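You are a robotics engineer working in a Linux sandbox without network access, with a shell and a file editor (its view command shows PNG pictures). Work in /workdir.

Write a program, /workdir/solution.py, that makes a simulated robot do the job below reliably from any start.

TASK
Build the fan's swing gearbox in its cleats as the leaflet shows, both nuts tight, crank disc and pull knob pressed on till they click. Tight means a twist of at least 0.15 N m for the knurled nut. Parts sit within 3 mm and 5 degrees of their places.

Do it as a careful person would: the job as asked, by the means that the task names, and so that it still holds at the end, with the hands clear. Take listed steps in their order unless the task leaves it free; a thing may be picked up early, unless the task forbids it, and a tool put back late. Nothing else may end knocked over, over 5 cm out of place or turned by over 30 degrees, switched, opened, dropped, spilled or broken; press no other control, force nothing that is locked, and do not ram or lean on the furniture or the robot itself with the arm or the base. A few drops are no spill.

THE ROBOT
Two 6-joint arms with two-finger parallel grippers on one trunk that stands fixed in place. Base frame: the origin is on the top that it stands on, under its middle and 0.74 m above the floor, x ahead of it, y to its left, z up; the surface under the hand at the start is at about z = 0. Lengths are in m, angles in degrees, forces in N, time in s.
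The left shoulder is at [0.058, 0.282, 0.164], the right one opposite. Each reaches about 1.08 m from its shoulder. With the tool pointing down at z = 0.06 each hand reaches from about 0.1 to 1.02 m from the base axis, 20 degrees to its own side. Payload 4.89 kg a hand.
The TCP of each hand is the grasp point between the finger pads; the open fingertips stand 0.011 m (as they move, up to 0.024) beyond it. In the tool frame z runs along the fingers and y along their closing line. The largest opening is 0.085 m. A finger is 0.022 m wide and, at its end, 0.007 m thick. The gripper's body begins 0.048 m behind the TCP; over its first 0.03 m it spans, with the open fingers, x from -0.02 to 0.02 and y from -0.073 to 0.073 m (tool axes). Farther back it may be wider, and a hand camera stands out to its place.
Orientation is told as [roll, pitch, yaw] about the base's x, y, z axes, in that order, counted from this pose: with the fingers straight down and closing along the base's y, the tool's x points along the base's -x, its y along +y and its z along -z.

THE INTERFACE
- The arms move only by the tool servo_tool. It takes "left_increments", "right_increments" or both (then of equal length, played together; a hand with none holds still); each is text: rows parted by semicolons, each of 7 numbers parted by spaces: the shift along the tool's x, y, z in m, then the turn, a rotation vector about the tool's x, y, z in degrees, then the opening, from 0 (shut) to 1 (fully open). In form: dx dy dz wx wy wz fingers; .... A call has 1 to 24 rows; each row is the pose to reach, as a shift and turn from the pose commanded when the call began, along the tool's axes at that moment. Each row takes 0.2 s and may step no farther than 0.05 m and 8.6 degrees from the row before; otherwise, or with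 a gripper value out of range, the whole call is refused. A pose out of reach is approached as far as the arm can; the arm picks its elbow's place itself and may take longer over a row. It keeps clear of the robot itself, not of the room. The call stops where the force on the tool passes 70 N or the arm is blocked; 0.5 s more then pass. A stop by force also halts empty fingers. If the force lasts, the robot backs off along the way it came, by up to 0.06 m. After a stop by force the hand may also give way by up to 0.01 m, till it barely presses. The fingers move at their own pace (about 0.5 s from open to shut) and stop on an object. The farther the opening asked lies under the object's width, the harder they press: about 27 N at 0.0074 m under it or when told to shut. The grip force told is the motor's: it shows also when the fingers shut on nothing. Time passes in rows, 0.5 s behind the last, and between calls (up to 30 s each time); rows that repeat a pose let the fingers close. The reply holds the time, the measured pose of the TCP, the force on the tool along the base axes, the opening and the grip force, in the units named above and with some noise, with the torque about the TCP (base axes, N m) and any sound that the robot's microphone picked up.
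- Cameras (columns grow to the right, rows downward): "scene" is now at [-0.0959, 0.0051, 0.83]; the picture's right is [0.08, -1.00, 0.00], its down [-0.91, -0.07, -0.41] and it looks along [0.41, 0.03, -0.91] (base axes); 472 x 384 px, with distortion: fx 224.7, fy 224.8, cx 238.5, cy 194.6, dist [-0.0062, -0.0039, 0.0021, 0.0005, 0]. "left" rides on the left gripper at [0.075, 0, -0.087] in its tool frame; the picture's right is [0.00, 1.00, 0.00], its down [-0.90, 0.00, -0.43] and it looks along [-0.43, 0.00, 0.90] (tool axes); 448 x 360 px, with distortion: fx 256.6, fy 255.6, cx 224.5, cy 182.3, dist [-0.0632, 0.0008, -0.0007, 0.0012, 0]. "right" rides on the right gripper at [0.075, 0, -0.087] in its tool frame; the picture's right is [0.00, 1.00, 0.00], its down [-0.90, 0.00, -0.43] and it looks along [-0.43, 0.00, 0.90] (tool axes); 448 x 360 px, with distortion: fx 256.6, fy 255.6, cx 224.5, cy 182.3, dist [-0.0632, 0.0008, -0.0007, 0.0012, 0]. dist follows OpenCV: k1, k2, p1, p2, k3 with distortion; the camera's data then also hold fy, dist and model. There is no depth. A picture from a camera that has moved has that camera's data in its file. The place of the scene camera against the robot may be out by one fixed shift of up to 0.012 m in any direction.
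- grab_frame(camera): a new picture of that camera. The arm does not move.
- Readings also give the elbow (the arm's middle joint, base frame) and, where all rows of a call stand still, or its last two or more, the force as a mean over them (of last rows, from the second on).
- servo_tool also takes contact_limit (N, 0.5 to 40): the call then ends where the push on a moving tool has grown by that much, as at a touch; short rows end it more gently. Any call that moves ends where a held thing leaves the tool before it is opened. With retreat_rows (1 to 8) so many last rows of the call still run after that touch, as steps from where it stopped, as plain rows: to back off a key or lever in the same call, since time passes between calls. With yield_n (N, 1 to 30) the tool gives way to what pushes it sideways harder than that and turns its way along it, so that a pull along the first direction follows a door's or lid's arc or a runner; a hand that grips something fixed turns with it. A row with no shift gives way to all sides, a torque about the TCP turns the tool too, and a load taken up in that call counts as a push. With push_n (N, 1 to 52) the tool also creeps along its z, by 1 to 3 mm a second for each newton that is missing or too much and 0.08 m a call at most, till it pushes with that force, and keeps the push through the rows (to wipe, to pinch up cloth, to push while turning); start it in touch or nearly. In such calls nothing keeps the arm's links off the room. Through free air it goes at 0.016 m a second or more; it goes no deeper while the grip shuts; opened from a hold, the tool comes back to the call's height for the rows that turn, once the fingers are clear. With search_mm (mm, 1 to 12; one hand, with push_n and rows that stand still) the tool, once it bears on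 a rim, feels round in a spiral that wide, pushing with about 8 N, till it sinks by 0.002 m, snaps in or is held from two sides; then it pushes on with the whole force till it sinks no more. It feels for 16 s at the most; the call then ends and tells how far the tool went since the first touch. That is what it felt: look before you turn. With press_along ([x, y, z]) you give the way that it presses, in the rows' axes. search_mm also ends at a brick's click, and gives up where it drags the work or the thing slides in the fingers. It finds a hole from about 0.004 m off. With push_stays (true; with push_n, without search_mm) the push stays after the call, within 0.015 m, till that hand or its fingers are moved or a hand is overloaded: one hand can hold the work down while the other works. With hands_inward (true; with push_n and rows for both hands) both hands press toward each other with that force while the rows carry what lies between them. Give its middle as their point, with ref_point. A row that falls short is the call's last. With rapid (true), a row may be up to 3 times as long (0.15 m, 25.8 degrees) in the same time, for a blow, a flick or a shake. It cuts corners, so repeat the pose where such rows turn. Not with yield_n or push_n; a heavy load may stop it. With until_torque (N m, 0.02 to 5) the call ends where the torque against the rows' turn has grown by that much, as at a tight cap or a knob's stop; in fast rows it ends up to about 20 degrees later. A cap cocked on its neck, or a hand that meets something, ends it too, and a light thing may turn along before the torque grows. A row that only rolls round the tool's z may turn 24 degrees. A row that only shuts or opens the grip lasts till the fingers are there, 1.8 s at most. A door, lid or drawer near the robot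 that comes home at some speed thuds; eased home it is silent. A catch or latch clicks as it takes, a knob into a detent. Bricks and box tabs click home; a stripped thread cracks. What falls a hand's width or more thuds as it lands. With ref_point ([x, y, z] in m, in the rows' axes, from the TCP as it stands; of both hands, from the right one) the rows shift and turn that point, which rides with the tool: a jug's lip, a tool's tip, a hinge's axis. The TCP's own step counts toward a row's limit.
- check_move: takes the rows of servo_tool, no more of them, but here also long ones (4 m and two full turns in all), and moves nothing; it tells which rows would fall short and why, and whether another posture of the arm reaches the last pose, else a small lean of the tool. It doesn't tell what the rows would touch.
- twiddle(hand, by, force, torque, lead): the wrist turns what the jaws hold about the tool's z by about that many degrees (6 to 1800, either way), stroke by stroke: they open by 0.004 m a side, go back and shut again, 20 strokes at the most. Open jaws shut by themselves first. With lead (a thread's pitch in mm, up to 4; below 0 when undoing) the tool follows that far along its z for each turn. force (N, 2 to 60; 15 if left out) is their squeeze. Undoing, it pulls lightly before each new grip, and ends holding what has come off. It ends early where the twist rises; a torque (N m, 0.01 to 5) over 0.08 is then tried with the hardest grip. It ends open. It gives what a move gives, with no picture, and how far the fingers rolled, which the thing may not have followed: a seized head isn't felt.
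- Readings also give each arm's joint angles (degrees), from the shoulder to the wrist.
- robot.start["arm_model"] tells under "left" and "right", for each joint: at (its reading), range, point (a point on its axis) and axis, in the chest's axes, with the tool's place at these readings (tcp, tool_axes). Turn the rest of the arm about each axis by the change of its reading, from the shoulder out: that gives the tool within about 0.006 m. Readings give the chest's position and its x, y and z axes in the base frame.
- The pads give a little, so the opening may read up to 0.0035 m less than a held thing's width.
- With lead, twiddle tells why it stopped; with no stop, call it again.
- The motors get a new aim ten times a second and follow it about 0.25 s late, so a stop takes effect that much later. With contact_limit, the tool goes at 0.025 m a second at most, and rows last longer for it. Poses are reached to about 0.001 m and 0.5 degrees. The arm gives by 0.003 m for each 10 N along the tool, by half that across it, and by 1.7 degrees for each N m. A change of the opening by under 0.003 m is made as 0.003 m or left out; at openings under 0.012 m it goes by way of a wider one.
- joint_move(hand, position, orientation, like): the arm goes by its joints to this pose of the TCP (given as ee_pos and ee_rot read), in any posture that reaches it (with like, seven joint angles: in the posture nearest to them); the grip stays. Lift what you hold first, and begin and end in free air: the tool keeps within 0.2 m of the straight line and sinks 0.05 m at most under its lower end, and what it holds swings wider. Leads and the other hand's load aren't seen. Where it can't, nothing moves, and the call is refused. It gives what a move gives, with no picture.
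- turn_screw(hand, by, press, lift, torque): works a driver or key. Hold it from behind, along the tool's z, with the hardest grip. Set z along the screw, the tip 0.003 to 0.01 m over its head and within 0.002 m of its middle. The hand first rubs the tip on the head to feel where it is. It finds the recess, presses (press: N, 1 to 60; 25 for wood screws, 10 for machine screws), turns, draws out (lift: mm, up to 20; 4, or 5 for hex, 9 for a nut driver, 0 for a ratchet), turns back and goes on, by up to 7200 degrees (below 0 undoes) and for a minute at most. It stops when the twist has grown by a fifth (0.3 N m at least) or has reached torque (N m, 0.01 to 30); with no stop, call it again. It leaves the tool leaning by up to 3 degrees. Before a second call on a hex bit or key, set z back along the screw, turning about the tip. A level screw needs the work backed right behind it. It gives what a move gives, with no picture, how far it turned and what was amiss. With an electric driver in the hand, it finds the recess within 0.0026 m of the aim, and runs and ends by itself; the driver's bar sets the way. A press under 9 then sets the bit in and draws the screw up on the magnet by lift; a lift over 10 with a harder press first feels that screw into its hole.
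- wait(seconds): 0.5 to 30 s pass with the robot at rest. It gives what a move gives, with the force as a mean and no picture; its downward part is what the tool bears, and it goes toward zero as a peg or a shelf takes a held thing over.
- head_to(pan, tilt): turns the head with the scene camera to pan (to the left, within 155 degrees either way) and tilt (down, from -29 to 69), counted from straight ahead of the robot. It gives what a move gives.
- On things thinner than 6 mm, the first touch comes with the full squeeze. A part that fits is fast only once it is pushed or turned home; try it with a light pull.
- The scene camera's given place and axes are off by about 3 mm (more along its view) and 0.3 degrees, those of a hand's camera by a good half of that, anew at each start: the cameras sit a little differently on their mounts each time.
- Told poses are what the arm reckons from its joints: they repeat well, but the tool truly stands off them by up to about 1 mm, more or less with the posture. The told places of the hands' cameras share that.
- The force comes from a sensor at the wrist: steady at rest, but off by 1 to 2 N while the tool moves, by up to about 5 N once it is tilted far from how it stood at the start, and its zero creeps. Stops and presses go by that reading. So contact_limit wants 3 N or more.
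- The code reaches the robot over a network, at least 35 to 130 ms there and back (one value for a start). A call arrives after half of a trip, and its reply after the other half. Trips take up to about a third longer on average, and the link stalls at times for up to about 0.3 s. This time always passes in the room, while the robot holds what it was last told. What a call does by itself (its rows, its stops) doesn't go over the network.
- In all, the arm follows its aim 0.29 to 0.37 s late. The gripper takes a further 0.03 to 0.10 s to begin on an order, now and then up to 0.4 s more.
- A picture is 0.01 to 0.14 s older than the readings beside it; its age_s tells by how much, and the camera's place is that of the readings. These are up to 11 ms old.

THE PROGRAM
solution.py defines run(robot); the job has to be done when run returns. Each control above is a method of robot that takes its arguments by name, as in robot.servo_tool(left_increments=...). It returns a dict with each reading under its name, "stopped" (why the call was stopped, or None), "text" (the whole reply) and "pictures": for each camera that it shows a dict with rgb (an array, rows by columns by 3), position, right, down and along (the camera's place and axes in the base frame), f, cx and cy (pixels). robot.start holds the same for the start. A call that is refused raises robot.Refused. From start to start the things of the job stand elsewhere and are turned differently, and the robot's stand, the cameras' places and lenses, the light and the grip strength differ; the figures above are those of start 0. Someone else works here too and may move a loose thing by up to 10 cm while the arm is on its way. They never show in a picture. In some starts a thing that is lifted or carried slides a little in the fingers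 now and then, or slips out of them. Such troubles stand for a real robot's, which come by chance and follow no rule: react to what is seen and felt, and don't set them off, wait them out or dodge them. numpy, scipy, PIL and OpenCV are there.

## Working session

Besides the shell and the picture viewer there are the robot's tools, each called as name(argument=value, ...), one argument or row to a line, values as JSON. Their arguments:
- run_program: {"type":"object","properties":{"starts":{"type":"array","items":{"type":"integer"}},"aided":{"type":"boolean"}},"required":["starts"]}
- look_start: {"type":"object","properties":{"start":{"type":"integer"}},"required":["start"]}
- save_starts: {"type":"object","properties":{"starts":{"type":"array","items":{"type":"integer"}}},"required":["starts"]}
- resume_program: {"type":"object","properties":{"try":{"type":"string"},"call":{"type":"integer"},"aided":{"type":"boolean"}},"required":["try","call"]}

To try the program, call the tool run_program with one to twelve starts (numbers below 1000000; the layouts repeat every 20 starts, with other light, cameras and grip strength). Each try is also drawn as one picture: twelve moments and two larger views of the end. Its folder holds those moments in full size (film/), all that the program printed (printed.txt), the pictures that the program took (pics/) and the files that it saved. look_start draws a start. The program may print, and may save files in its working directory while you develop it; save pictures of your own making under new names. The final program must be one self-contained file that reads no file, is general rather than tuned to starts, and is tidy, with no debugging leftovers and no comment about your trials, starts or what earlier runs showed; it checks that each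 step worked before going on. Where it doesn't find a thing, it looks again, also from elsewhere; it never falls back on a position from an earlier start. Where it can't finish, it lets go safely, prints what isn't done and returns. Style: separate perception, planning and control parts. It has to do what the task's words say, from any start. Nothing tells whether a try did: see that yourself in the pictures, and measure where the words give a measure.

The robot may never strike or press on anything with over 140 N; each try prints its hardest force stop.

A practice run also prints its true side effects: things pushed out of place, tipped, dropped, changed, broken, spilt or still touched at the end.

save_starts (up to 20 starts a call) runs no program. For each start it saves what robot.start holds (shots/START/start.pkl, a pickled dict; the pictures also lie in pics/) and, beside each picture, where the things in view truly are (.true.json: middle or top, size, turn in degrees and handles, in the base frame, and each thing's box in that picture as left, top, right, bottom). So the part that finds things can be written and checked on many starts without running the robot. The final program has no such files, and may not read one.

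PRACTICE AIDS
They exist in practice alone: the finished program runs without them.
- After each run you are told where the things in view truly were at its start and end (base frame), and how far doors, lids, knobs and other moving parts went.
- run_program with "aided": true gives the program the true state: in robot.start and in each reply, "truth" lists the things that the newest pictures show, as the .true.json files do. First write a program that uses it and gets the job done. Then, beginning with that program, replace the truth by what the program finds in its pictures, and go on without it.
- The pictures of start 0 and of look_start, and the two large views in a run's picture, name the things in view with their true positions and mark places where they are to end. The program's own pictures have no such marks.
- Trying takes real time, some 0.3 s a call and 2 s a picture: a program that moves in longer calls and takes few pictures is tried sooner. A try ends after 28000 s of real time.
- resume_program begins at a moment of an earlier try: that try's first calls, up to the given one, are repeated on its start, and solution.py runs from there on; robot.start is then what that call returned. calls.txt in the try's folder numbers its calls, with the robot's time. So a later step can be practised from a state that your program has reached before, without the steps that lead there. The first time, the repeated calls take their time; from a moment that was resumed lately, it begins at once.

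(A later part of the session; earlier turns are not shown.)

run_program(
  starts=[1,3,4,6,11,13,14,15,16,17,18,19],
  aided=true,
)

```text
start 1: the program ran to its end; ended at 1440 s after 1277 calls; force stops 0; side effects: none; picture: runs/020_start1/film.png
truly, at the start (base frame, m): worm shaft middle [0.227, 0.185, 0.039], turned -90.0 degrees; bearing block middle [0.207, 0.25, 0.03], turned -90.0 degrees; bearing block middle [0.262, 0.25, 0.03], turned -90.0 degrees; large crank gear middle [0.322, 0.19, 0.047], turned -90.0 degrees; pinion spindle middle [0.327, 0.26, 0.05], turned -90.0 degrees; clutch ring middle [0.287, 0.32, 0.028], turned -90.0 degrees; gearbox cover middle [0.317, -0.085, 0.039], turned -90.0 degrees; knurled nut middle [0.207, -0.185, 0.031], turned -90.0 degrees; knurled nut middle [0.267, -0.185, 0.031], turned -90.0 degrees; crank disc middle [0.217, -0.06, 0.035], turned -90.0 degrees; pull knob middle [0.217, -0.12, 0.04], turned -90.0 degrees; leaflet middle [0.601, 0.048, 0.133], turned -91.0 degrees; blue job board middle [0.327, 0.065, 0.02], turned -90.0 degrees; gear case middle [0.242, 0.065, 0.05], turned -90.0 degrees
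truly, at the end (base frame, m): worm shaft middle [0.242, 0.097, 0.044], turned -90.0 degrees; bearing block middle [0.224, 0.096, 0.053], turned -90.0 degrees; bearing block middle [0.261, 0.097, 0.053], turned -90.0 degrees; large crank gear middle [0.243, 0.047, 0.053], turned -90.0 degrees; pinion spindle middle [0.242, 0.075, 0.055], turned 138.0 degrees; worm wheel middle [0.242, 0.075, 0.047], turned 147.0 degrees; clutch ring middle [0.243, 0.075, 0.058], turned 1.0 degrees; gearbox cover middle [0.242, 0.065, 0.051], turned -90.0 degrees; knurled nut middle [0.242, 0.12, 0.072], turned -120.0 degrees; knurled nut middle [0.243, 0.01, 0.072], turned -123.0 degrees; crank disc middle [0.243, 0.047, 0.077], turned -91.0 degrees; pull knob middle [0.242, 0.075, 0.086], turned -90.0 degrees; blue work shorts middle [0.49, -0.447, 0.004], its own corners (two of the hem, then the upper outer ends) [[0.254, -0.263, 0.002], [0.253, -0.274, 0.008], [0.731, -0.392, 0.007], [0.731, -0.388, -0.002]], the middle of its top edge [0.73, -0.587, 0.0], 53% lying open; leaflet middle [0.601, 0.048, 0.133], turned -91.0 degrees; blue job board middle [0.327, 0.065, 0.02], turned -90.0 degrees; gear case middle [0.242, 0.065, 0.05], turned -90.0 degrees
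The gearbox is built.
 real 1502 cpu 40

start 3: the program ran to its end; ended at 1321 s after 1449 calls; force stops 0; side effects: none; picture: runs/020_start3/film.png
truly, at the start (base frame, m): worm shaft middle [0.177, 0.135, 0.039], turned -90.0 degrees; bearing block middle [0.157, 0.2, 0.03], turned -90.0 degrees; bearing block middle [0.212, 0.2, 0.03], turned -90.0 degrees; large crank gear middle [0.272, 0.14, 0.047], turned -90.0 degrees; pinion spindle middle [0.277, 0.21, 0.05], turned -90.0 degrees; worm wheel middle [0.167, 0.27, 0.032], turned -90.0 degrees; clutch ring middle [0.237, 0.27, 0.028], turned -90.0 degrees; gearbox cover middle [0.267, -0.135, 0.039], turned -90.0 degrees; knurled nut middle [0.157, -0.235, 0.031], turned -90.0 degrees; knurled nut middle [0.217, -0.235, 0.031], turned -90.0 degrees; crank disc middle [0.167, -0.11, 0.035], turned -90.0 degrees; pull knob middle [0.167, -0.17, 0.04], turned -90.0 degrees; leaflet middle [0.547, 0.015, 0.133], turned -90.0 degrees; blue job board middle [0.277, 0.015, 0.02], turned -90.0 degrees
truly, at the end (base frame, m): worm shaft middle [0.192, 0.047, 0.044], turned -90.0 degrees; bearing block middle [0.174, 0.047, 0.053], turned -90.0 degrees; bearing block middle [0.212, 0.047, 0.053], turned -90.0 degrees; large crank gear middle [0.192, -0.003, 0.053], turned -90.0 degrees; pinion spindle middle [0.192, 0.025, 0.055], turned -31.0 degrees; worm wheel middle [0.192, 0.025, 0.047], turned 179.0 degrees; clutch ring middle [0.192, 0.025, 0.058], turned 179.0 degrees; gearbox cover middle [0.193, 0.016, 0.051], turned -90.0 degrees; knurled nut middle [0.193, 0.07, 0.072], turned -121.0 degrees; knurled nut middle [0.192, -0.04, 0.072], turned -120.0 degrees; crank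 disc middle [0.192, -0.003, 0.077], turned -89.0 degrees; pull knob middle [0.192, 0.025, 0.086], turned -90.0 degrees; blue work shorts middle [0.44, -0.497, 0.004], its own corners (two of the hem, then the upper outer ends) [[0.204, -0.313, 0.002], [0.203, -0.324, 0.008], [0.681, -0.442, 0.007], [0.681, -0.438, -0.002]], the middle of its top edge [0.68, -0.637, 0.0], 53% lying open; leaflet middle [0.547, 0.015, 0.133], turned -90.0 degrees; blue job board middle [0.277, 0.015, 0.02], turned -90.0 degrees
The gearbox is built.
 real 1507 cpu 41

start 4: the program ran to its end; ended at 1198 s after 968 calls; force stops 0; side effects: none; picture: runs/020_start4/film.png
truly, at the start (base frame, m): worm shaft middle [0.227, 0.085, 0.039], turned -90.0 degrees; bearing block middle [0.207, 0.15, 0.03], turned -90.0 degrees; bearing block middle [0.262, 0.15, 0.03], turned -90.0 degrees; large crank gear middle [0.322, 0.09, 0.047], turned -90.0 degrees; pinion spindle middle [0.327, 0.16, 0.05], turned -90.0 degrees; worm wheel middle [0.217, 0.22, 0.032], turned -90.0 degrees; clutch ring middle [0.287, 0.22, 0.028], turned -90.0 degrees; gearbox cover middle [0.317, -0.185, 0.039], turned -90.0 degrees; knurled nut middle [0.207, -0.285, 0.031], turned -90.0 degrees; knurled nut middle [0.267, -0.285, 0.031], turned -90.0 degrees; crank disc middle [0.217, -0.16, 0.035], turned -90.0 degrees; pull knob middle [0.217, -0.22, 0.04], turned -90.0 degrees; leaflet middle [0.597, -0.035, 0.133], turned -90.0 degrees; blue job board middle [0.327, -0.035, 0.02], turned -90.0 degrees; gear case middle [0.242, -0.035, 0.05], turned -90.0 degrees
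truly, at the end (base frame, m): worm shaft middle [0.242, -0.004, 0.044], turned -91.0 degrees; bearing block middle [0.223, -0.003, 0.053], turned -90.0 degrees; bearing block middle [0.261, -0.004, 0.053], turned -91.0 degrees; large crank gear middle [0.242, -0.053, 0.053], turned -91.0 degrees; worm wheel middle [0.243, -0.025, 0.047], turned -1.0 degrees; gearbox cover middle [0.242, -0.035, 0.051], turned -91.0 degrees; knurled nut middle [0.243, 0.02, 0.072], turned -120.0 degrees; knurled nut middle [0.242, -0.09, 0.072], turned -113.0 degrees; crank disc middle [0.242, -0.053, 0.077], turned -88.0 degrees; pull knob middle [0.242, -0.025, 0.086], turned -90.0 degrees; blue work shorts middle [0.49, -0.547, 0.004], its own corners (two of the hem, then the upper outer ends) [[0.254, -0.363, 0.002], [0.253, -0.374, 0.008], [0.731, -0.492, 0.007], [0.731, -0.488, -0.002]], the middle of its top edge [0.73, -0.687, 0.0], 53% lying open; leaflet middle [0.597, -0.035, 0.133], turned -90.0 degrees; blue job board middle [0.327, -0.035, 0.02], turned -90.0 degrees; gear case middle [0.242, -0.035, 0.05], turned -91.0 degrees
The gearbox is built.
 real 1357 cpu 50

start 6: the program ran to its end; ended at 1169 s after 917 calls; force stops 0; side effects: none; picture: runs/020_start6/film.png
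truly, at the start (base frame, m): worm shaft middle [0.227, 0.085, 0.039], turned -90.0 degrees; bearing block middle [0.207, 0.15, 0.03], turned -90.0 degrees; bearing block middle [0.262, 0.15, 0.03], turned -90.0 degrees; large crank gear middle [0.322, 0.09, 0.047], turned -90.0 degrees; pinion spindle middle [0.327, 0.16, 0.05], turned -90.0 degrees; worm wheel middle [0.217, 0.22, 0.032], turned -90.0 degrees; clutch ring middle [0.287, 0.22, 0.028], turned -90.0 degrees; gearbox cover middle [0.317, -0.185, 0.039], turned -90.0 degrees; knurled nut middle [0.207, -0.285, 0.031], turned -90.0 degrees; knurled nut middle [0.267, -0.285, 0.031], turned -90.0 degrees; crank disc middle [0.217, -0.16, 0.035], turned -90.0 degrees; pull knob middle [0.217, -0.22, 0.04], turned -90.0 degrees; leaflet middle [0.597, -0.035, 0.133], turned -90.0 degrees; blue job board middle [0.327, -0.035, 0.02], turned -90.0 degrees; gear case middle [0.242, -0.035, 0.05], turned -90.0 degrees
truly, at the end (base frame, m): worm shaft middle [0.242, -0.003, 0.044], turned -90.0 degrees; bearing block middle [0.223, -0.003, 0.053], turned -90.0 degrees; bearing block middle [0.261, -0.003, 0.053], turned -90.0 degrees; large crank gear middle [0.242, -0.053, 0.053], turned -90.0 degrees; pinion spindle middle [0.242, -0.025, 0.055], turned -150.0 degrees; worm wheel middle [0.242, -0.024, 0.047], turned -180.0 degrees; clutch ring middle [0.242, -0.024, 0.058], turned 0.0 degrees; gearbox cover middle [0.242, -0.034, 0.051], turned -90.0 degrees; knurled nut middle [0.243, 0.02, 0.072], turned -120.0 degrees; knurled nut middle [0.242, -0.09, 0.072], turned -120.0 degrees; crank disc middle [0.242, -0.053, 0.077], turned -88.0 degrees; pull knob middle [0.242, -0.025, 0.086], turned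 -90.0 degrees; blue work shorts middle [0.49, -0.547, 0.004], its own corners (two of the hem, then the upper outer ends) [[0.254, -0.363, 0.002], [0.253, -0.374, 0.008], [0.731, -0.492, 0.007], [0.731, -0.488, -0.002]], the middle of its top edge [0.73, -0.687, 0.0], 53% lying open; leaflet middle [0.597, -0.035, 0.133], turned -90.0 degrees; blue job board middle [0.327, -0.035, 0.02], turned -90.0 degrees; gear case middle [0.242, -0.035, 0.05], turned -90.0 degrees
The gearbox is built.
 real 1292 cpu 35

start 11: the program ran to its end; ended at 1236 s after 1021 calls; force stops 0; side effects: none; picture: runs/020_start11/film.png
truly, at the start (base frame, m): worm shaft middle [0.227, 0.085, 0.039], turned -90.0 degrees; bearing block middle [0.207, 0.15, 0.03], turned -90.0 degrees; bearing block middle [0.262, 0.15, 0.03], turned -90.0 degrees; large crank gear middle [0.322, 0.09, 0.047], turned -90.0 degrees; pinion spindle middle [0.327, 0.16, 0.05], turned -90.0 degrees; worm wheel middle [0.217, 0.22, 0.032], turned -90.0 degrees; clutch ring middle [0.287, 0.22, 0.028], turned -90.0 degrees; gearbox cover middle [0.317, -0.185, 0.039], turned -90.0 degrees; knurled nut middle [0.207, -0.285, 0.031], turned -90.0 degrees; knurled nut middle [0.267, -0.285, 0.031], turned -90.0 degrees; crank disc middle [0.217, -0.16, 0.035], turned -90.0 degrees; pull knob middle [0.217, -0.22, 0.04], turned -90.0 degrees; leaflet middle [0.597, -0.035, 0.133], turned -90.0 degrees; blue job board middle [0.327, -0.035, 0.02], turned -90.0 degrees; blue work shorts middle [0.49, -0.547, 0.004], its own corners (two of the hem, then the upper outer ends) [[0.254, -0.363, 0.002], [0.253, -0.374, 0.008], [0.731, -0.492, 0.007], [0.731, -0.488, -0.002]], the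 middle of its top edge [0.73, -0.687, 0.0], 53% lying open; gear case middle [0.242, -0.035, 0.05], turned -90.0 degrees
truly, at the end (base frame, m): worm shaft middle [0.242, -0.003, 0.044], turned -90.0 degrees; bearing block middle [0.261, -0.003, 0.053], turned -90.0 degrees; bearing block middle [0.223, -0.003, 0.053], turned -89.0 degrees; large crank gear middle [0.242, -0.052, 0.053], turned -89.0 degrees; pinion spindle middle [0.242, -0.025, 0.055], turned -149.0 degrees; worm wheel middle [0.242, -0.024, 0.047], turned -179.0 degrees; clutch ring middle [0.242, -0.025, 0.058], turned -2.0 degrees; gearbox cover middle [0.242, -0.034, 0.051], turned -90.0 degrees; knurled nut middle [0.242, 0.02, 0.072], turned -125.0 degrees; knurled nut middle [0.243, -0.09, 0.072], turned -124.0 degrees; crank disc middle [0.242, -0.052, 0.077], turned -87.0 degrees; pull knob middle [0.242, -0.025, 0.086], turned -90.0 degrees; blue work shorts middle [0.49, -0.547, 0.004], its own corners (two of the hem, then the upper outer ends) [[0.254, -0.363, 0.002], [0.253, -0.374, 0.008], [0.731, -0.492, 0.007], [0.731, -0.488, -0.002]], the middle of its top edge [0.73, -0.687, 0.0], 53% lying open; leaflet middle [0.597, -0.035, 0.133], turned -90.0 degrees; blue job board middle [0.327, -0.035, 0.02], turned -90.0 degrees; gear case middle [0.242, -0.035, 0.05], turned -90.0 degrees
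The gearbox is built.
 real 1362 cpu 38

start 13: the program ran to its end; ended at 1411 s after 1146 calls; force stops 0; side effects: none; picture: runs/020_start13/film.png
truly, at the start (base frame, m): worm shaft middle [0.227, 0.085, 0.039], turned -90.0 degrees; bearing block middle [0.207, 0.15, 0.03], turned -90.0 degrees; bearing block middle [0.262, 0.15, 0.03], turned -90.0 degrees; large crank gear middle [0.322, 0.09, 0.047], turned -90.0 degrees; pinion spindle middle [0.327, 0.16, 0.05], turned -90.0 degrees; worm wheel middle [0.217, 0.22, 0.032], turned -90.0 degrees; clutch ring middle [0.287, 0.22, 0.028], turned -90.0 degrees; gearbox cover middle [0.317, -0.185, 0.039], turned -90.0 degrees; knurled nut middle [0.207, -0.285, 0.031], turned -90.0 degrees; knurled nut middle [0.267, -0.285, 0.031], turned -90.0 degrees; crank disc middle [0.217, -0.16, 0.035], turned -90.0 degrees; pull knob middle [0.217, -0.22, 0.04], turned -90.0 degrees; leaflet middle [0.597, -0.035, 0.133], turned -90.0 degrees; blue job board middle [0.327, -0.035, 0.02], turned -90.0 degrees; gear case middle [0.242, -0.035, 0.05], turned -90.0 degrees
truly, at the end (base frame, m): worm shaft middle [0.241, -0.003, 0.044], turned -89.0 degrees; bearing block middle [0.223, -0.003, 0.053], turned -89.0 degrees; bearing block middle [0.261, -0.003, 0.053], turned -89.0 degrees; large crank gear middle [0.243, -0.053, 0.053], turned -82.0 degrees; pinion spindle middle [0.242, -0.025, 0.055], turned -28.0 degrees; worm wheel middle [0.242, -0.025, 0.047], turned -169.0 degrees; clutch ring middle [0.242, -0.024, 0.058], turned 1.0 degrees; gearbox cover middle [0.242, -0.034, 0.051], turned -90.0 degrees; knurled nut middle [0.242, 0.02, 0.072], turned -126.0 degrees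; knurled nut middle [0.243, -0.09, 0.072], turned -125.0 degrees; crank disc middle [0.243, -0.053, 0.077], turned -90.0 degrees; pull knob middle [0.242, -0.025, 0.086], turned -90.0 degrees; blue work shorts middle [0.49, -0.547, 0.004], its own corners (two of the hem, then the upper outer ends) [[0.254, -0.363, 0.002], [0.253, -0.374, 0.008], [0.731, -0.492, 0.007], [0.731, -0.488, -0.002]], the middle of its top edge [0.73, -0.687, 0.0], 53% lying open; leaflet middle [0.597, -0.035, 0.133], turned -90.0 degrees; blue job board middle [0.327, -0.035, 0.02], turned -90.0 degrees; gear case middle [0.242, -0.035, 0.05], turned -90.0 degrees
The gearbox is built.
 real 1489 cpu 45

start 14: the program ran to its end; ended at 1155 s after 910 calls; force stops 0; side effects: none; picture: runs/020_start14/film.png
truly, at the start (base frame, m): worm shaft middle [0.227, 0.085, 0.039], turned -90.0 degrees; bearing block middle [0.207, 0.15, 0.03], turned -90.0 degrees; bearing block middle [0.262, 0.15, 0.03], turned -90.0 degrees; large crank gear middle [0.322, 0.09, 0.047], turned -90.0 degrees; pinion spindle middle [0.327, 0.16, 0.05], turned -90.0 degrees; worm wheel middle [0.217, 0.22, 0.032], turned -90.0 degrees; clutch ring middle [0.287, 0.22, 0.028], turned -90.0 degrees; gearbox cover middle [0.317, -0.185, 0.039], turned -90.0 degrees; knurled nut middle [0.207, -0.285, 0.031], turned -90.0 degrees; knurled nut middle [0.267, -0.285, 0.031], turned -90.0 degrees; crank disc middle [0.217, -0.16, 0.035], turned -90.0 degrees; pull knob middle [0.217, -0.22, 0.04], turned -90.0 degrees; leaflet middle [0.597, -0.035, 0.133], turned -90.0 degrees
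truly, at the end (base frame, m): worm shaft middle [0.242, -0.003, 0.044], turned -90.0 degrees; bearing block middle [0.223, -0.003, 0.053], turned -89.0 degrees; bearing block middle [0.26, -0.003, 0.053], turned -90.0 degrees; large crank gear middle [0.241, -0.053, 0.053], turned -90.0 degrees; pinion spindle middle [0.242, -0.025, 0.055], turned -150.0 degrees; worm wheel middle [0.242, -0.025, 0.047], turned 0.0 degrees; clutch ring middle [0.242, -0.025, 0.058], turned 0.0 degrees; gearbox cover middle [0.242, -0.034, 0.051], turned -90.0 degrees; knurled nut middle [0.242, 0.021, 0.072], turned -124.0 degrees; knurled nut middle [0.242, -0.089, 0.072], turned -124.0 degrees; crank disc middle [0.241, -0.053, 0.077], turned -89.0 degrees; pull knob middle [0.242, -0.025, 0.086], turned -90.0 degrees; blue work shorts middle [0.49, -0.547, 0.004], its own corners (two of the hem, then the upper outer ends) [[0.254, -0.363, 0.002], [0.253, -0.374, 0.008], [0.731, -0.492, 0.007], [0.731, -0.488, -0.002]], the middle of its top edge [0.73, -0.687, 0.0], 53% lying open; leaflet middle [0.597, -0.035, 0.133], turned -90.0 degrees; blue job board middle [0.327, -0.035, 0.02], turned -90.0 degrees; gear case middle [0.242, -0.034, 0.05], turned -90.0 degrees
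The gearbox is built.
 real 1251 cpu 36

start 15: the program ran to its end; ended at 1228 s after 988 calls; force stops 0; side effects: none; picture: runs/020_start15/film.png
truly, at the start (base frame, m): worm shaft middle [0.227, 0.085, 0.039], turned -90.0 degrees; bearing block middle [0.207, 0.15, 0.03], turned -90.0 degrees; bearing block middle [0.262, 0.15, 0.03], turned -90.0 degrees; large crank gear middle [0.322, 0.09, 0.047], turned -90.0 degrees; pinion spindle middle [0.327, 0.16, 0.05], turned -90.0 degrees; worm wheel middle [0.217, 0.22, 0.032], turned -90.0 degrees; clutch ring middle [0.287, 0.22, 0.028], turned -90.0 degrees; gearbox cover middle [0.317, -0.185, 0.039], turned -90.0 degrees; knurled nut middle [0.207, -0.285, 0.031], turned -90.0 degrees; knurled nut middle [0.267, -0.285, 0.031], turned -90.0 degrees; crank disc middle [0.217, -0.16, 0.035], turned -90.0 degrees; pull knob middle [0.217, -0.22, 0.04], turned -90.0 degrees; leaflet middle [0.597, -0.035, 0.133], turned -90.0 degrees; blue job board middle [0.327, -0.035, 0.02], turned -90.0 degrees
truly, at the end (base frame, m): worm shaft middle [0.241, -0.003, 0.044], turned -90.0 degrees; bearing block middle [0.223, -0.003, 0.053], turned -90.0 degrees; bearing block middle [0.261, -0.003, 0.053], turned -90.0 degrees; large crank gear middle [0.242, -0.053, 0.053], turned -90.0 degrees; pinion spindle middle [0.242, -0.025, 0.055], turned -90.0 degrees; worm wheel middle [0.242, -0.025, 0.047], turned -180.0 degrees; clutch ring middle [0.242, -0.025, 0.058], turned 0.0 degrees; gearbox cover middle [0.242, -0.035, 0.051], turned -90.0 degrees; knurled nut middle [0.242, 0.02, 0.072], turned -117.0 degrees; knurled nut middle [0.242, -0.09, 0.072], turned -118.0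 degrees; crank disc middle [0.242, -0.053, 0.077], turned -88.0 degrees; pull knob middle [0.242, -0.025, 0.086], turned -90.0 degrees; blue work shorts middle [0.49, -0.547, 0.004], its own corners (two of the hem, then the upper outer ends) [[0.254, -0.363, 0.002], [0.253, -0.374, 0.008], [0.731, -0.492, 0.007], [0.731, -0.488, -0.002]], the middle of its top edge [0.73, -0.687, 0.0], 53% lying open; leaflet middle [0.597, -0.035, 0.133], turned -90.0 degrees; blue job board middle [0.327, -0.035, 0.02], turned -90.0 degrees; gear case middle [0.242, -0.035, 0.05], turned -90.0 degrees
The gearbox is built.
 real 1356 cpu 37

start 16: the program ran to its end; ended at 1395 s after 993 calls; force stops 0; side effects: none; picture: runs/020_start16/film.png
truly, at the start (base frame, m): worm shaft middle [0.227, 0.085, 0.039], turned -90.0 degrees; bearing block middle [0.207, 0.15, 0.03], turned -90.0 degrees; bearing block middle [0.262, 0.15, 0.03], turned -90.0 degrees; large crank gear middle [0.322, 0.09, 0.047], turned -90.0 degrees; pinion spindle middle [0.327, 0.16, 0.05], turned -90.0 degrees; worm wheel middle [0.217, 0.22, 0.032], turned -90.0 degrees; clutch ring middle [0.287, 0.22, 0.028], turned -90.0 degrees; gearbox cover middle [0.317, -0.185, 0.039], turned -90.0 degrees; knurled nut middle [0.207, -0.285, 0.031], turned -90.0 degrees; knurled nut middle [0.267, -0.285, 0.031], turned -90.0 degrees; crank disc middle [0.217, -0.16, 0.035], turned -90.0 degrees; pull knob middle [0.217, -0.22, 0.04], turned -90.0 degrees; leaflet middle [0.597, -0.035, 0.133], turned -90.0 degrees; blue job board middle [0.327, -0.035, 0.02], turned -90.0 degrees
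truly, at the end (base frame, m): worm shaft middle [0.243, -0.004, 0.044], turned -90.0 degrees; bearing block middle [0.224, -0.003, 0.053], turned -90.0 degrees; bearing block middle [0.261, -0.004, 0.053], turned -90.0 degrees; large crank gear middle [0.242, -0.053, 0.053], turned -90.0 degrees; pinion spindle middle [0.242, -0.025, 0.055], turned -90.0 degrees; worm wheel middle [0.242, -0.025, 0.047], turned 0.0 degrees; clutch ring middle [0.242, -0.025, 0.058], turned 180.0 degrees; gearbox cover middle [0.243, -0.034, 0.051], turned -90.0 degrees; knurled nut middle [0.243, 0.02, 0.072], turned -129.0 degrees; knurled nut middle [0.242, -0.09, 0.072], turned -119.0 degrees; crank disc middle [0.242, -0.053, 0.077], turned -89.0 degrees; pull knob middle [0.242, -0.025, 0.086], turned -90.0 degrees; blue work shorts middle [0.49, -0.547, 0.004], its own corners (two of the hem, then the upper outer ends) [[0.254, -0.363, 0.002], [0.253, -0.374, 0.008], [0.731, -0.492, 0.007], [0.731, -0.488, -0.002]], the middle of its top edge [0.73, -0.687, 0.0], 53% lying open; leaflet middle [0.597, -0.035, 0.133], turned -90.0 degrees; blue job board middle [0.327, -0.035, 0.02], turned -90.0 degrees; gear case middle [0.242, -0.035, 0.05], turned -90.0 degrees
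The gearbox is built.
 real 1535 cpu 37

start 17: the program ran to its end; ended at 1320 s after 1057 calls; force stops 0; side effects: none; picture: runs/020_start17/film.png
truly, at the start (base frame, m): worm shaft middle [0.227, 0.085, 0.039], turned -90.0 degrees; bearing block middle [0.207, 0.15, 0.03], turned -90.0 degrees; bearing block middle [0.262, 0.15, 0.03], turned -90.0 degrees; large crank gear middle [0.322, 0.09, 0.047], turned -90.0 degrees; pinion spindle middle [0.327, 0.16, 0.05], turned -90.0 degrees; worm wheel middle [0.217, 0.22, 0.032], turned -90.0 degrees; clutch ring middle [0.287, 0.22, 0.028], turned -90.0 degrees; gearbox cover middle [0.317, -0.185, 0.039], turned -90.0 degrees; knurled nut middle [0.207, -0.285, 0.031], turned -90.0 degrees; knurled nut middle [0.267, -0.285, 0.031], turned -90.0 degrees; crank disc middle [0.217, -0.16, 0.035], turned -90.0 degrees; pull knob middle [0.217, -0.22, 0.04], turned -90.0 degrees; leaflet middle [0.597, -0.035, 0.133], turned -90.0 degrees; blue work shorts middle [0.49, -0.547, 0.004], its own corners (two of the hem, then the upper outer ends) [[0.254, -0.363, 0.002], [0.253, -0.374, 0.008], [0.731, -0.492, 0.007], [0.731, -0.488, -0.002]], the middle of its top edge [0.73, -0.687, 0.0], 53% lying open
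truly, at the end (base frame, m): worm shaft middle [0.242, -0.003, 0.044], turned -90.0 degrees; bearing block middle [0.223, -0.003, 0.053], turned -90.0 degrees; bearing block middle [0.261, -0.003, 0.053], turned -90.0 degrees; large crank gear middle [0.242, -0.052, 0.053], turned -94.0 degrees; pinion spindle middle [0.242, -0.025, 0.055], turned -75.0 degrees; worm wheel middle [0.242, -0.025, 0.047], turned 1.0 degrees; clutch ring middle [0.242, -0.025, 0.058], turned -179.0 degrees; gearbox cover middle [0.242, -0.034, 0.051], turned -90.0 degrees; knurled nut middle [0.242, 0.02, 0.072], turned -120.0 degrees; knurled nut middle [0.242, -0.09, 0.072], turned -124.0 degrees; crank disc middle [0.242, -0.052, 0.077], turned -88.0 degrees; pull knob middle [0.242, -0.025, 0.086], turned -90.0 degrees; blue work shorts middle [0.49, -0.547, 0.004], its own corners (two of the hem, then the upper outer ends) [[0.254, -0.363, 0.002], [0.253, -0.374, 0.008], [0.731, -0.492, 0.007], [0.731, -0.488, -0.002]], the middle of its top edge [0.73, -0.687, 0.0], 53% lying open; leaflet middle [0.597, -0.035, 0.133], turned -90.0 degrees; blue job board middle [0.327, -0.035, 0.02], turned -90.0 degrees; gear case middle [0.242, -0.035, 0.05], turned -90.0 degrees
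The gearbox is built.
 real 1417 cpu 47

start 18: the program ran to its end; ended at 1170 s after 954 calls; force stops 0; side effects: none; picture: runs/020_start18/film.png
truly, at the start (base frame, m): worm shaft middle [0.227, 0.085, 0.039], turned -90.0 degrees; bearing block middle [0.207, 0.15, 0.03], turned -90.0 degrees; bearing block middle [0.262, 0.15, 0.03], turned -90.0 degrees; large crank gear middle [0.322, 0.09, 0.047], turned -90.0 degrees; pinion spindle middle [0.327, 0.16, 0.05], turned -90.0 degrees; worm wheel middle [0.217, 0.22, 0.032], turned -90.0 degrees; clutch ring middle [0.287, 0.22, 0.028], turned -90.0 degrees; gearbox cover middle [0.317, -0.185, 0.039], turned -90.0 degrees; knurled nut middle [0.207, -0.285, 0.031], turned -90.0 degrees; knurled nut middle [0.267, -0.285, 0.031], turned -90.0 degrees; crank disc middle [0.217, -0.16, 0.035], turned -90.0 degrees; pull knob middle [0.217, -0.22, 0.04], turned -90.0 degrees; leaflet middle [0.597, -0.035, 0.133], turned -90.0 degrees; blue job board middle [0.327, -0.035, 0.02], turned -90.0 degrees
truly, at the end (base frame, m): worm shaft middle [0.242, -0.003, 0.044], turned -90.0 degrees; bearing block middle [0.223, -0.003, 0.053], turned -90.0 degrees; bearing block middle [0.261, -0.003, 0.053], turned -90.0 degrees; large crank gear middle [0.242, -0.053, 0.053], turned -90.0 degrees; pinion spindle middle [0.242, -0.025, 0.055], turned -30.0 degrees; worm wheel middle [0.242, -0.024, 0.047], turned 180.0 degrees; clutch ring middle [0.242, -0.024, 0.058], turned 0.0 degrees; gearbox cover middle [0.242, -0.035, 0.051], turned -90.0 degrees; knurled nut middle [0.242, 0.02, 0.072], turned -123.0 degrees; knurled nut middle [0.243, -0.09, 0.072], turned -123.0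 degrees; crank disc middle [0.242, -0.053, 0.077], turned -88.0 degrees; pull knob middle [0.242, -0.025, 0.086], turned -90.0 degrees; blue work shorts middle [0.49, -0.547, 0.004], its own corners (two of the hem, then the upper outer ends) [[0.254, -0.363, 0.002], [0.253, -0.374, 0.008], [0.731, -0.492, 0.007], [0.731, -0.488, -0.002]], the middle of its top edge [0.73, -0.687, 0.0], 53% lying open; leaflet middle [0.597, -0.035, 0.133], turned -90.0 degrees; blue job board middle [0.327, -0.035, 0.02], turned -90.0 degrees; gear case middle [0.242, -0.035, 0.05], turned -90.0 degrees
The gearbox is built.
 real 1321 cpu 37

start 19: the program ran to its end; ended at 1127 s after 974 calls; force stops 0; side effects: none; picture: runs/020_start19/film.png
truly, at the start (base frame, m): worm shaft middle [0.227, 0.085, 0.039], turned -90.0 degrees; bearing block middle [0.207, 0.15, 0.03], turned -90.0 degrees; bearing block middle [0.262, 0.15, 0.03], turned -90.0 degrees; large crank gear middle [0.322, 0.09, 0.047], turned -90.0 degrees; pinion spindle middle [0.327, 0.16, 0.05], turned -90.0 degrees; worm wheel middle [0.217, 0.22, 0.032], turned -90.0 degrees; clutch ring middle [0.287, 0.22, 0.028], turned -90.0 degrees; gearbox cover middle [0.317, -0.185, 0.039], turned -90.0 degrees; knurled nut middle [0.207, -0.285, 0.031], turned -90.0 degrees; knurled nut middle [0.267, -0.285, 0.031], turned -90.0 degrees; crank disc middle [0.217, -0.16, 0.035], turned -90.0 degrees; pull knob middle [0.217, -0.22, 0.04], turned -90.0 degrees; leaflet middle [0.597, -0.035, 0.133], turned -90.0 degrees; blue job board middle [0.327, -0.035, 0.02], turned -90.0 degrees; gear case middle [0.242, -0.035, 0.05], turned -90.0 degrees
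truly, at the end (base frame, m): worm shaft middle [0.241, -0.003, 0.044], turned -89.0 degrees; bearing block middle [0.261, -0.003, 0.053], turned -89.0 degrees; bearing block middle [0.223, -0.003, 0.053], turned -89.0 degrees; large crank gear middle [0.242, -0.052, 0.053], turned -89.0 degrees; pinion spindle middle [0.242, -0.024, 0.055], turned -70.0 degrees; worm wheel middle [0.242, -0.024, 0.047], turned -11.0 degrees; clutch ring middle [0.242, -0.025, 0.058], turned 1.0 degrees; gearbox cover middle [0.242, -0.034, 0.051], turned -89.0 degrees; knurled nut middle [0.242, 0.02, 0.072], turned -124.0 degrees; knurled nut middle [0.243, -0.09, 0.072], turned -123.0 degrees; crank disc middle [0.242, -0.052, 0.077], turned -87.0 degrees; pull knob middle [0.242, -0.024, 0.086], turned -90.0 degrees; blue work shorts middle [0.49, -0.547, 0.004], its own corners (two of the hem, then the upper outer ends) [[0.254, -0.363, 0.002], [0.253, -0.374, 0.008], [0.731, -0.492, 0.007], [0.731, -0.488, -0.002]], the middle of its top edge [0.73, -0.687, 0.0], 53% lying open; leaflet middle [0.597, -0.035, 0.133], turned -90.0 degrees; blue job board middle [0.327, -0.035, 0.02], turned -90.0 degrees; gear case middle [0.242, -0.035, 0.05], turned -90.0 degrees
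The gearbox is built.
 real 1244 cpu 37
```

```bash
cd /workdir && cp -r dev/src dev/src_v2 && python dev/odd.py runs/020_start* | cut -c1-190
```

```text
== runs/020_start1
 264 v041 rearrange None call 213
 402 v065   descend True foot [-10.5  -0.2  13.5] F [0.1 0.  0.4]
 409 v066   descend True foot [-10.1  -0.1  13.8] F [0.2 0.3 0.3]
 416 v067   descend True foot [-10.5   0.3  13.8] F [ 0.1 -0.3  0.3]
 424 v068   descend True foot [-10.3  -0.5  13.6] F [ 0.5 -0.4  0.5]
 425 v069   hold d [ 6.6 -0.4  0.4] [ 0.6  9.7 -0. ] e0.77 est [237.9  80.6  42.4] yaw -59.8 tilt 9.9  TRUE [242, 75] z34 yaw -163 tilt 0
 425 v069 lower False call 349
 435 v069 put_aside None call 356
 580 v082 rearrange None call 819
 612 v087    >> servo_tool 846 ['stopped in row 7 (left hand): the held thing left the tool; the commanded pose is now the measured one']
 612 v087 lower False call 846
 616 v087 put_aside None call 849
 625 v090 misfit worm wheel None case [-0.4 -0.1] 0.0  TRUE [304, 124] z24 yaw -126 tilt 0
 637 v094 misfit worm wheel None case [-0.5 -0.2] 0.0  TRUE [304, 124] z24 yaw -126 tilt 0
 653 v099 discover {'wheel5': [304, 123]} gone []
 801 v123   descend True foot [-0. -0. 20.] F [0.1 0.4 0.7]
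 804 v124   hold d [-0.3  0.1  7.2] [ 0.  -0.4 -0.1] e0.73 est [242.   64.7  60.3] yaw -89.9 tilt 0.3  TRUE [242, 65] z60 yaw -90 tilt 0
 804 v124 lower False call 1002
 816 v124 put_aside None call 1009
 919 v142 misfit knurled nut [0.3 0.3 4.8] 0.8deg e0.72 c0.61 case [-0.4 -0.5] -0.4  TRUE [241, 10] z71 yaw -90 tilt 0
1145 v154 misfit knurled nut [ 0.1 -0.3  5.3] 1.0deg e0.68 c0.71 case [ 0.2 -0. ] 0.1  TRUE [242, 120] z71 yaw -90 tilt 0
== runs/020_start11
 426 v078   hold d [-2.8 -0.1 -0. ] [  0.2 -27.9   0. ] e0.69 est [288.6 218.6  51.5] yaw -0.1 tilt 27.9  TRUE [287, 219] z52 yaw -90 tilt 1
 426 v078 lower False call 360
 437 v078 put_aside None call 367
 464 v083   hold d [-2.9 -0.2  0.7] [  0.7 -26.3   0.1] e0.73 est [362.5 230.2  50.6] yaw -0.4 tilt 26.3  TRUE [360, 231] z52 yaw -90 tilt 5
 464 v083 lower False call 391
 474 v083 put_aside None call 398
 500 v088   hold d [-2.9 -0.2  0.6] [  0.7 -28.6   0.1] e0.67 est [442.7 230.6  50.9] yaw -0.7 tilt 28.6  TRUE [441, 231] z52 yaw -92 tilt 0
 500 v088 lower False call 421
 511 v088 put_aside None call 428
 666 v115 misfit knurled nut [-0.2  0.1  4.8] 0.7deg e0.77 c0.84 case [ 0.3 -0.5] -0.4  TRUE [242, -90] z71 yaw -90 tilt 0
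 905 v122 rearrange None call 862
 950 v131 misfit knurled nut [ 0.2 -0.3  5. ] 0.3deg e0.75 c0.65 case [-0.5 -0. ] -0.3  TRUE [242, 20] z71 yaw -90 tilt 0
== runs/020_start13
 283 v050    >> servo_tool 227 ['stopped in row 2 (left hand): the held thing left the tool; the commanded pose is now the measured one']
 283 v050 take False large crank gear yaw 0 -> -0 lean 0 -> 0 hold [ 0.   0.  42.1] w 5.6 call 227
 287 v050 put_aside None call 230
 297 v053 misfit large crank gear None case [-0.  -0.1] -0.1  TRUE [322, 90] z24 yaw -87 tilt 0
 309 v057 misfit large crank gear None case [-0.1  0. ] -0.1  TRUE [322, 90] z24 yaw -87 tilt 0
 324 v062 discover {'gear3': [322, 91]} gone []
 334 v065 confirm large crank gear 3 None
 334 v065 discover {'gear3': [384, 31]} gone []
 384 v072   descend False foot [17.5 -0.2  7.1] F [-1.4  1.   8.3]
 398 v075 misfit large crank gear [-0.1 -0.2  1.6] 0.2deg e0.58 c0.93 case [-0.4 -0.1] -0.3  TRUE [242, -53] z30 yaw -83 tilt 0
 499 v093 misfit worm wheel [ 0.2 -0.2  3.6] 0.1deg e0.51 c0.70 case [-0.8 -0.2] -0.2  TRUE [242, -25] z39 yaw -171 tilt 0
 669 v124 misfit knurled nut [-0.3  0.1  5.1] 0.8deg e0.72 c0.83 case [-0.6 -0.2] -0.1  TRUE [242, -90] z71 yaw -90 tilt 0
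 916 v131 rearrange None call 864
 965 v140 misfit knurled nut [0.1 0.5 4.6] 0.4deg e0.69 c0.67 case [-0.9 -0.5] 0.2  TRUE [242, 21] z71 yaw -90 tilt 0
1173 v149   hold d [-4.8 -0.1 -4. ] [  2.  -25.3  -1.5] e0.70 est [244.2 -56.3  90.4] yaw -89.0 tilt 27.6  TRUE [242, -52] z86 yaw -90 tilt 2
1173 v149 lower False call 955
1183 v149 put_aside None call 962
1209 v154   hold d [-5.1  0.  -6.6] [ -0.8 -26.5   0.7] e0.67 est [329.2 -95.5  57.2] yaw -90.6 tilt 26.3  TRUE [327, -92] z50 yaw -91 tilt 7
1209 v154 lower False call 984
1220 v154 put_aside None call 991
1251 v160   hold d [-4.9  0.  -6. ] [ -0.2 -26.2  -0.2] e0.70 est [244.2 -56.1  91.5] yaw -88.4 tilt 29.1  TRUE [242, -52] z86 yaw -89 tilt 3
1251 v160 lower False call 1018
1261 v160 put_aside None call 1025
1288 v165   hold d [-4.8  0.1 -5.4] [ -1.  -25.4   0.7] e0.69 est [329.3 -94.5  55.8] yaw -89.8 tilt 25.6  TRUE [327, -91] z50 yaw -88 tilt 7
1288 v165 lower False call 1047
1299 v165 put_aside None call 1054
1356 v174 misfit crank disc [0.5 0.3 0. ] 3.5deg e0.52 c0.68 case [-0.7 -0.2] 0.6  TRUE [243, -53] z66 yaw -90 tilt 0
== runs/020_start14
 410 v073 misfit worm wheel [-0.3  0.1  4.4] 0.3deg e0.56 c0.69 case [-0.7  0.5] -0.0  TRUE [243, -24] z39 yaw 0 tilt 0
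 575 v104 misfit knurled nut [-0.1 -0.1  4.9] 0.8deg e0.74 c0.81 case [-0.7 -0.1] -0.3  TRUE [242, -90] z71 yaw -90 tilt 0
 823 v111 rearrange None call 759
 872 v120 misfit knurled nut [-0.1 -0.1  4.5] 0.2deg e0.72 c0.70 case [-0.7  0.2] -0.5  TRUE [242, 20] z71 yaw -90 tilt 0
== runs/020_start15
 244 v043   descend True foot [-31.1 -19.8  29.5] F [ 0.2  0.7 -0.3]
 251 v044   descend True foot [-31.3 -19.3  29.4] F [-0.2  0.7 -0.5]
 260 v045   descend False foot [-31.1 -18.4  24.9] F [-1.7  2.2  7.8]
 269 v046   descend True foot [-32.1 -20.1  24.3] F [ 0.3 -0.2  0.1]
 276 v047   descend False foot [-32.5 -19.3  24.1] F [-3.  -1.1  5.7]
 601 v104 misfit knurled nut [-0.1 -0.2  5.5] 0.9deg e0.76 c0.77 case [-0.2 -0.2] -0.1  TRUE [242, -90] z71 yaw -90 tilt 0
 866 v111 rearrange None call 827
 915 v120 misfit knurled nut [-0.   0.1  5.1] 0.6deg e0.73 c0.69 case [-0.2 -0.3] 0.1  TRUE [242, 20] z71 yaw -90 tilt 0
== runs/020_start16
 197 v032 take False bearing block yaw -0 -> 0 lean 0 -> 0 hold [ 0.   0.  26.8] w 34.5 call 155
 197 v032 put_aside None call 155
 207 v035 confirm bearing block 3 None
 207 v035 discover {'block1': [285, 86]} gone []
 616 v107 misfit knurled nut [-0.2  0.1  5.2] 1.1deg e0.81 c0.79 case [ 0.5 -0.7] -0.5  TRUE [241, -90] z71 yaw -90 tilt 0
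 857 v114 rearrange None call 821
 907 v123 misfit knurled nut [ 0.1 -0.5  4.5] 0.3deg e0.78 c0.55 case [-0.2  0.4] -0.8  TRUE [243, 20] z71 yaw -90 tilt 0
1121 v123    >> twiddle 875 ['fingers rolled: 530.0']
1173 v123    >> twiddle 877 ['fingers rolled: 281.0', 'stopped: it turns too hard, or the strokes slip, at about 0.24 N m']
1203 v123    >> twiddle 879 ['fingers rolled: 101.0', 'stopped: it turns too hard, or the strokes slip, at about 0.24 N m']
1235 v123    >> twiddle 881 ['fingers rolled: 178.0', 'stopped: it turns too hard, or the strokes slip, at about 0.23 N m']
1310 v132   descend True foot [18.2  0.2 48.6] F [1.1 0.1 0. ]
1317 v133   descend False foot [18.3  0.1 43.1] F [0.7 0.1 1.5]
== runs/020_start17
 326 v060    >> servo_tool 270 ['stopped in row 7 (left hand): the held thing left the tool; the commanded pose is now the measured one']
 326 v060 lower False call 270
 329 v060 put_aside None call 273
 338 v063 misfit pinion spindle None case [0.5 0.3] -0.0  TRUE [304, 108] z24 yaw -78 tilt 0
 349 v067 misfit pinion spindle None case [0.3 0.2] -0.0  TRUE [304, 108] z24 yaw -78 tilt 0
 365 v072 discover {'spindle4': [304, 108]} gone []
 388 v077   hold d [ 1.6  0.8 10.7] [-1.   1.6  0. ] e0.76 est [302.9 108.9  40.7] yaw -0.0 tilt 1.9  TRUE [304, 108] z39 yaw -75 tilt 1
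 388 v077 lower False call 331
 399 v077 put_aside None call 338
 620 v117    >> servo_tool 526 ['stopped in row 1 (right hand): the held thing left the tool; the commanded pose is now the measured one']
 620 v117 take False knurled nut yaw 0 -> -0 lean 0 -> 0 hold [ 0.   0.  27.8] w 13.1 call 526
 624 v117 put_aside None call 529
 634 v120 misfit knurled nut None case [0.2 0.2] 0.0  TRUE [207, -285] z24 yaw -90 tilt 0
 645 v124 misfit knurled nut None case [0.  0.4] 0.2  TRUE [207, -285] z24 yaw -90 tilt 0
 660 v129 discover {'nut8': [268, -287]} gone []
 709 v138 misfit knurled nut [ 0.  -0.6  4.7] 0.8deg e0.70 c0.82 case [0.4 0.5] 0.3  TRUE [242, -90] z71 yaw -90 tilt 0
 990 v145 rearrange None call 904
1035 v154 misfit knurled nut [-0.   0.1  4.6] 0.7deg e0.64 c0.70 case [-0.4  0.3] -0.1  TRUE [242, 20] z71 yaw -90 tilt 0
== runs/020_start18
 226 v041 still_there False call 183
 226 v041 take False bearing block yaw 0 -> 0 lean 0 -> 0 hold [ 0.   0.  26.8] w 35.3 call 183
 226 v041 put_aside None call 183
 236 v044 confirm bearing block 3 None
 236 v044 discover {'block2': [265, 123]} gone []
 582 v107 misfit knurled nut [-0.2  0.3  5. ] 0.9deg e0.76 c0.83 case [-0.2 -0.4] -0.1  TRUE [242, -90] z71 yaw -90 tilt 0
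 830 v114 rearrange None call 799
 878 v123 misfit knurled nut [0.1 0.3 4.5] 0.2deg e0.70 c0.70 case [-0.5 -0.2] -0.5  TRUE [243, 20] z71 yaw -90 tilt 0
== runs/020_start19
 171 v031 confirm bearing block 3 None
 171 v031 discover {'nut9': [207, -285]} gone []
 186 v036 discover {} gone []
 204 v041 discover {'block1': [207, 151]} gone []
 339 v068 misfit large crank gear [-0.4 -0.7  2.6] 0.8deg e0.58 c0.92 case [-0.   0.2] -0.1  TRUE [242, -53] z30 yaw -90 tilt 0
 580 v117 misfit knurled nut [-0.1  0.1  5.2] 0.9deg e0.78 c0.84 case [-0.8 -0.3] -0.6  TRUE [241, -90] z71 yaw -90 tilt 0
 807 v124 rearrange None call 816
 851 v133 misfit knurled nut [0.5 0.5 5.2] 0.5deg e0.81 c0.67 case [-0.9 -0.7] 0.4  TRUE [241, 20] z71 yaw -90 tilt 0
== runs/020_start3
 471 v068 rearrange None call 801
 680 v104 misfit knurled nut [-0.  -0.   4.8] 0.9deg e0.76 c0.60 case [ 0.3 -0.6] -0.1  TRUE [192, -40] z71 yaw -90 tilt 0
 948 v110 rearrange None call 1286
1000 v119 misfit knurled nut [ 0.5 -0.2  5. ] 0.9deg e0.81 c0.64 case [-0.6  0.5] -0.6  TRUE [193, 70] z71 yaw -90 tilt 0
1235 v128   descend True foot [17.4  0.2 48.3] F [ 0.  -0.5  0.6]
1242 v129   descend False foot [17.5  0.2 42.7] F [-0.3 -0.8  2.7]
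== runs/020_start4
 316 v055 misfit large crank gear [ 0.3 -0.4  3.2] 0.6deg e0.59 c0.93 case [0.4 0.2] 0.0  TRUE [242, -54] z30 yaw -90 tilt 0
 494 v091 discover {} gone []
 515 v096 discover {'cover7': [349, -251]} gone []
 619 v114 misfit knurled nut [-0.3  0.1  5.3] 0.9deg e0.73 c0.81 case [ 0.5 -0.6] -0.1  TRUE [242, -90] z71 yaw -84 tilt 0
 871 v121 rearrange None call 816
 918 v130 misfit knurled nut [-0.4 -0.3  5.3] 0.7deg e0.71 c0.72 case [0.6 0.2] -0.7  TRUE [243, 20] z71 yaw -90 tilt 0
== runs/020_start6
 320 v055 misfit large crank gear [-0.3 -0.3  1.7] 0.6deg e0.54 c0.91 case [-0.1  0.1] 0.0  TRUE [242, -53] z30 yaw -90 tilt 0
 576 v100 misfit knurled nut [0.  0.1 4.7] 0.6deg e0.75 c0.84 case [ 0.2 -0. ] -0.3  TRUE [242, -90] z71 yaw -90 tilt 0
 835 v107 rearrange None call 764
 884 v116 misfit knurled nut [ 0.3 -0.1  5.3] 0.6deg e0.72 c0.72 case [-0.7 -0. ] -0.3  TRUE [242, 20] z71 yaw -90 tilt 0
```

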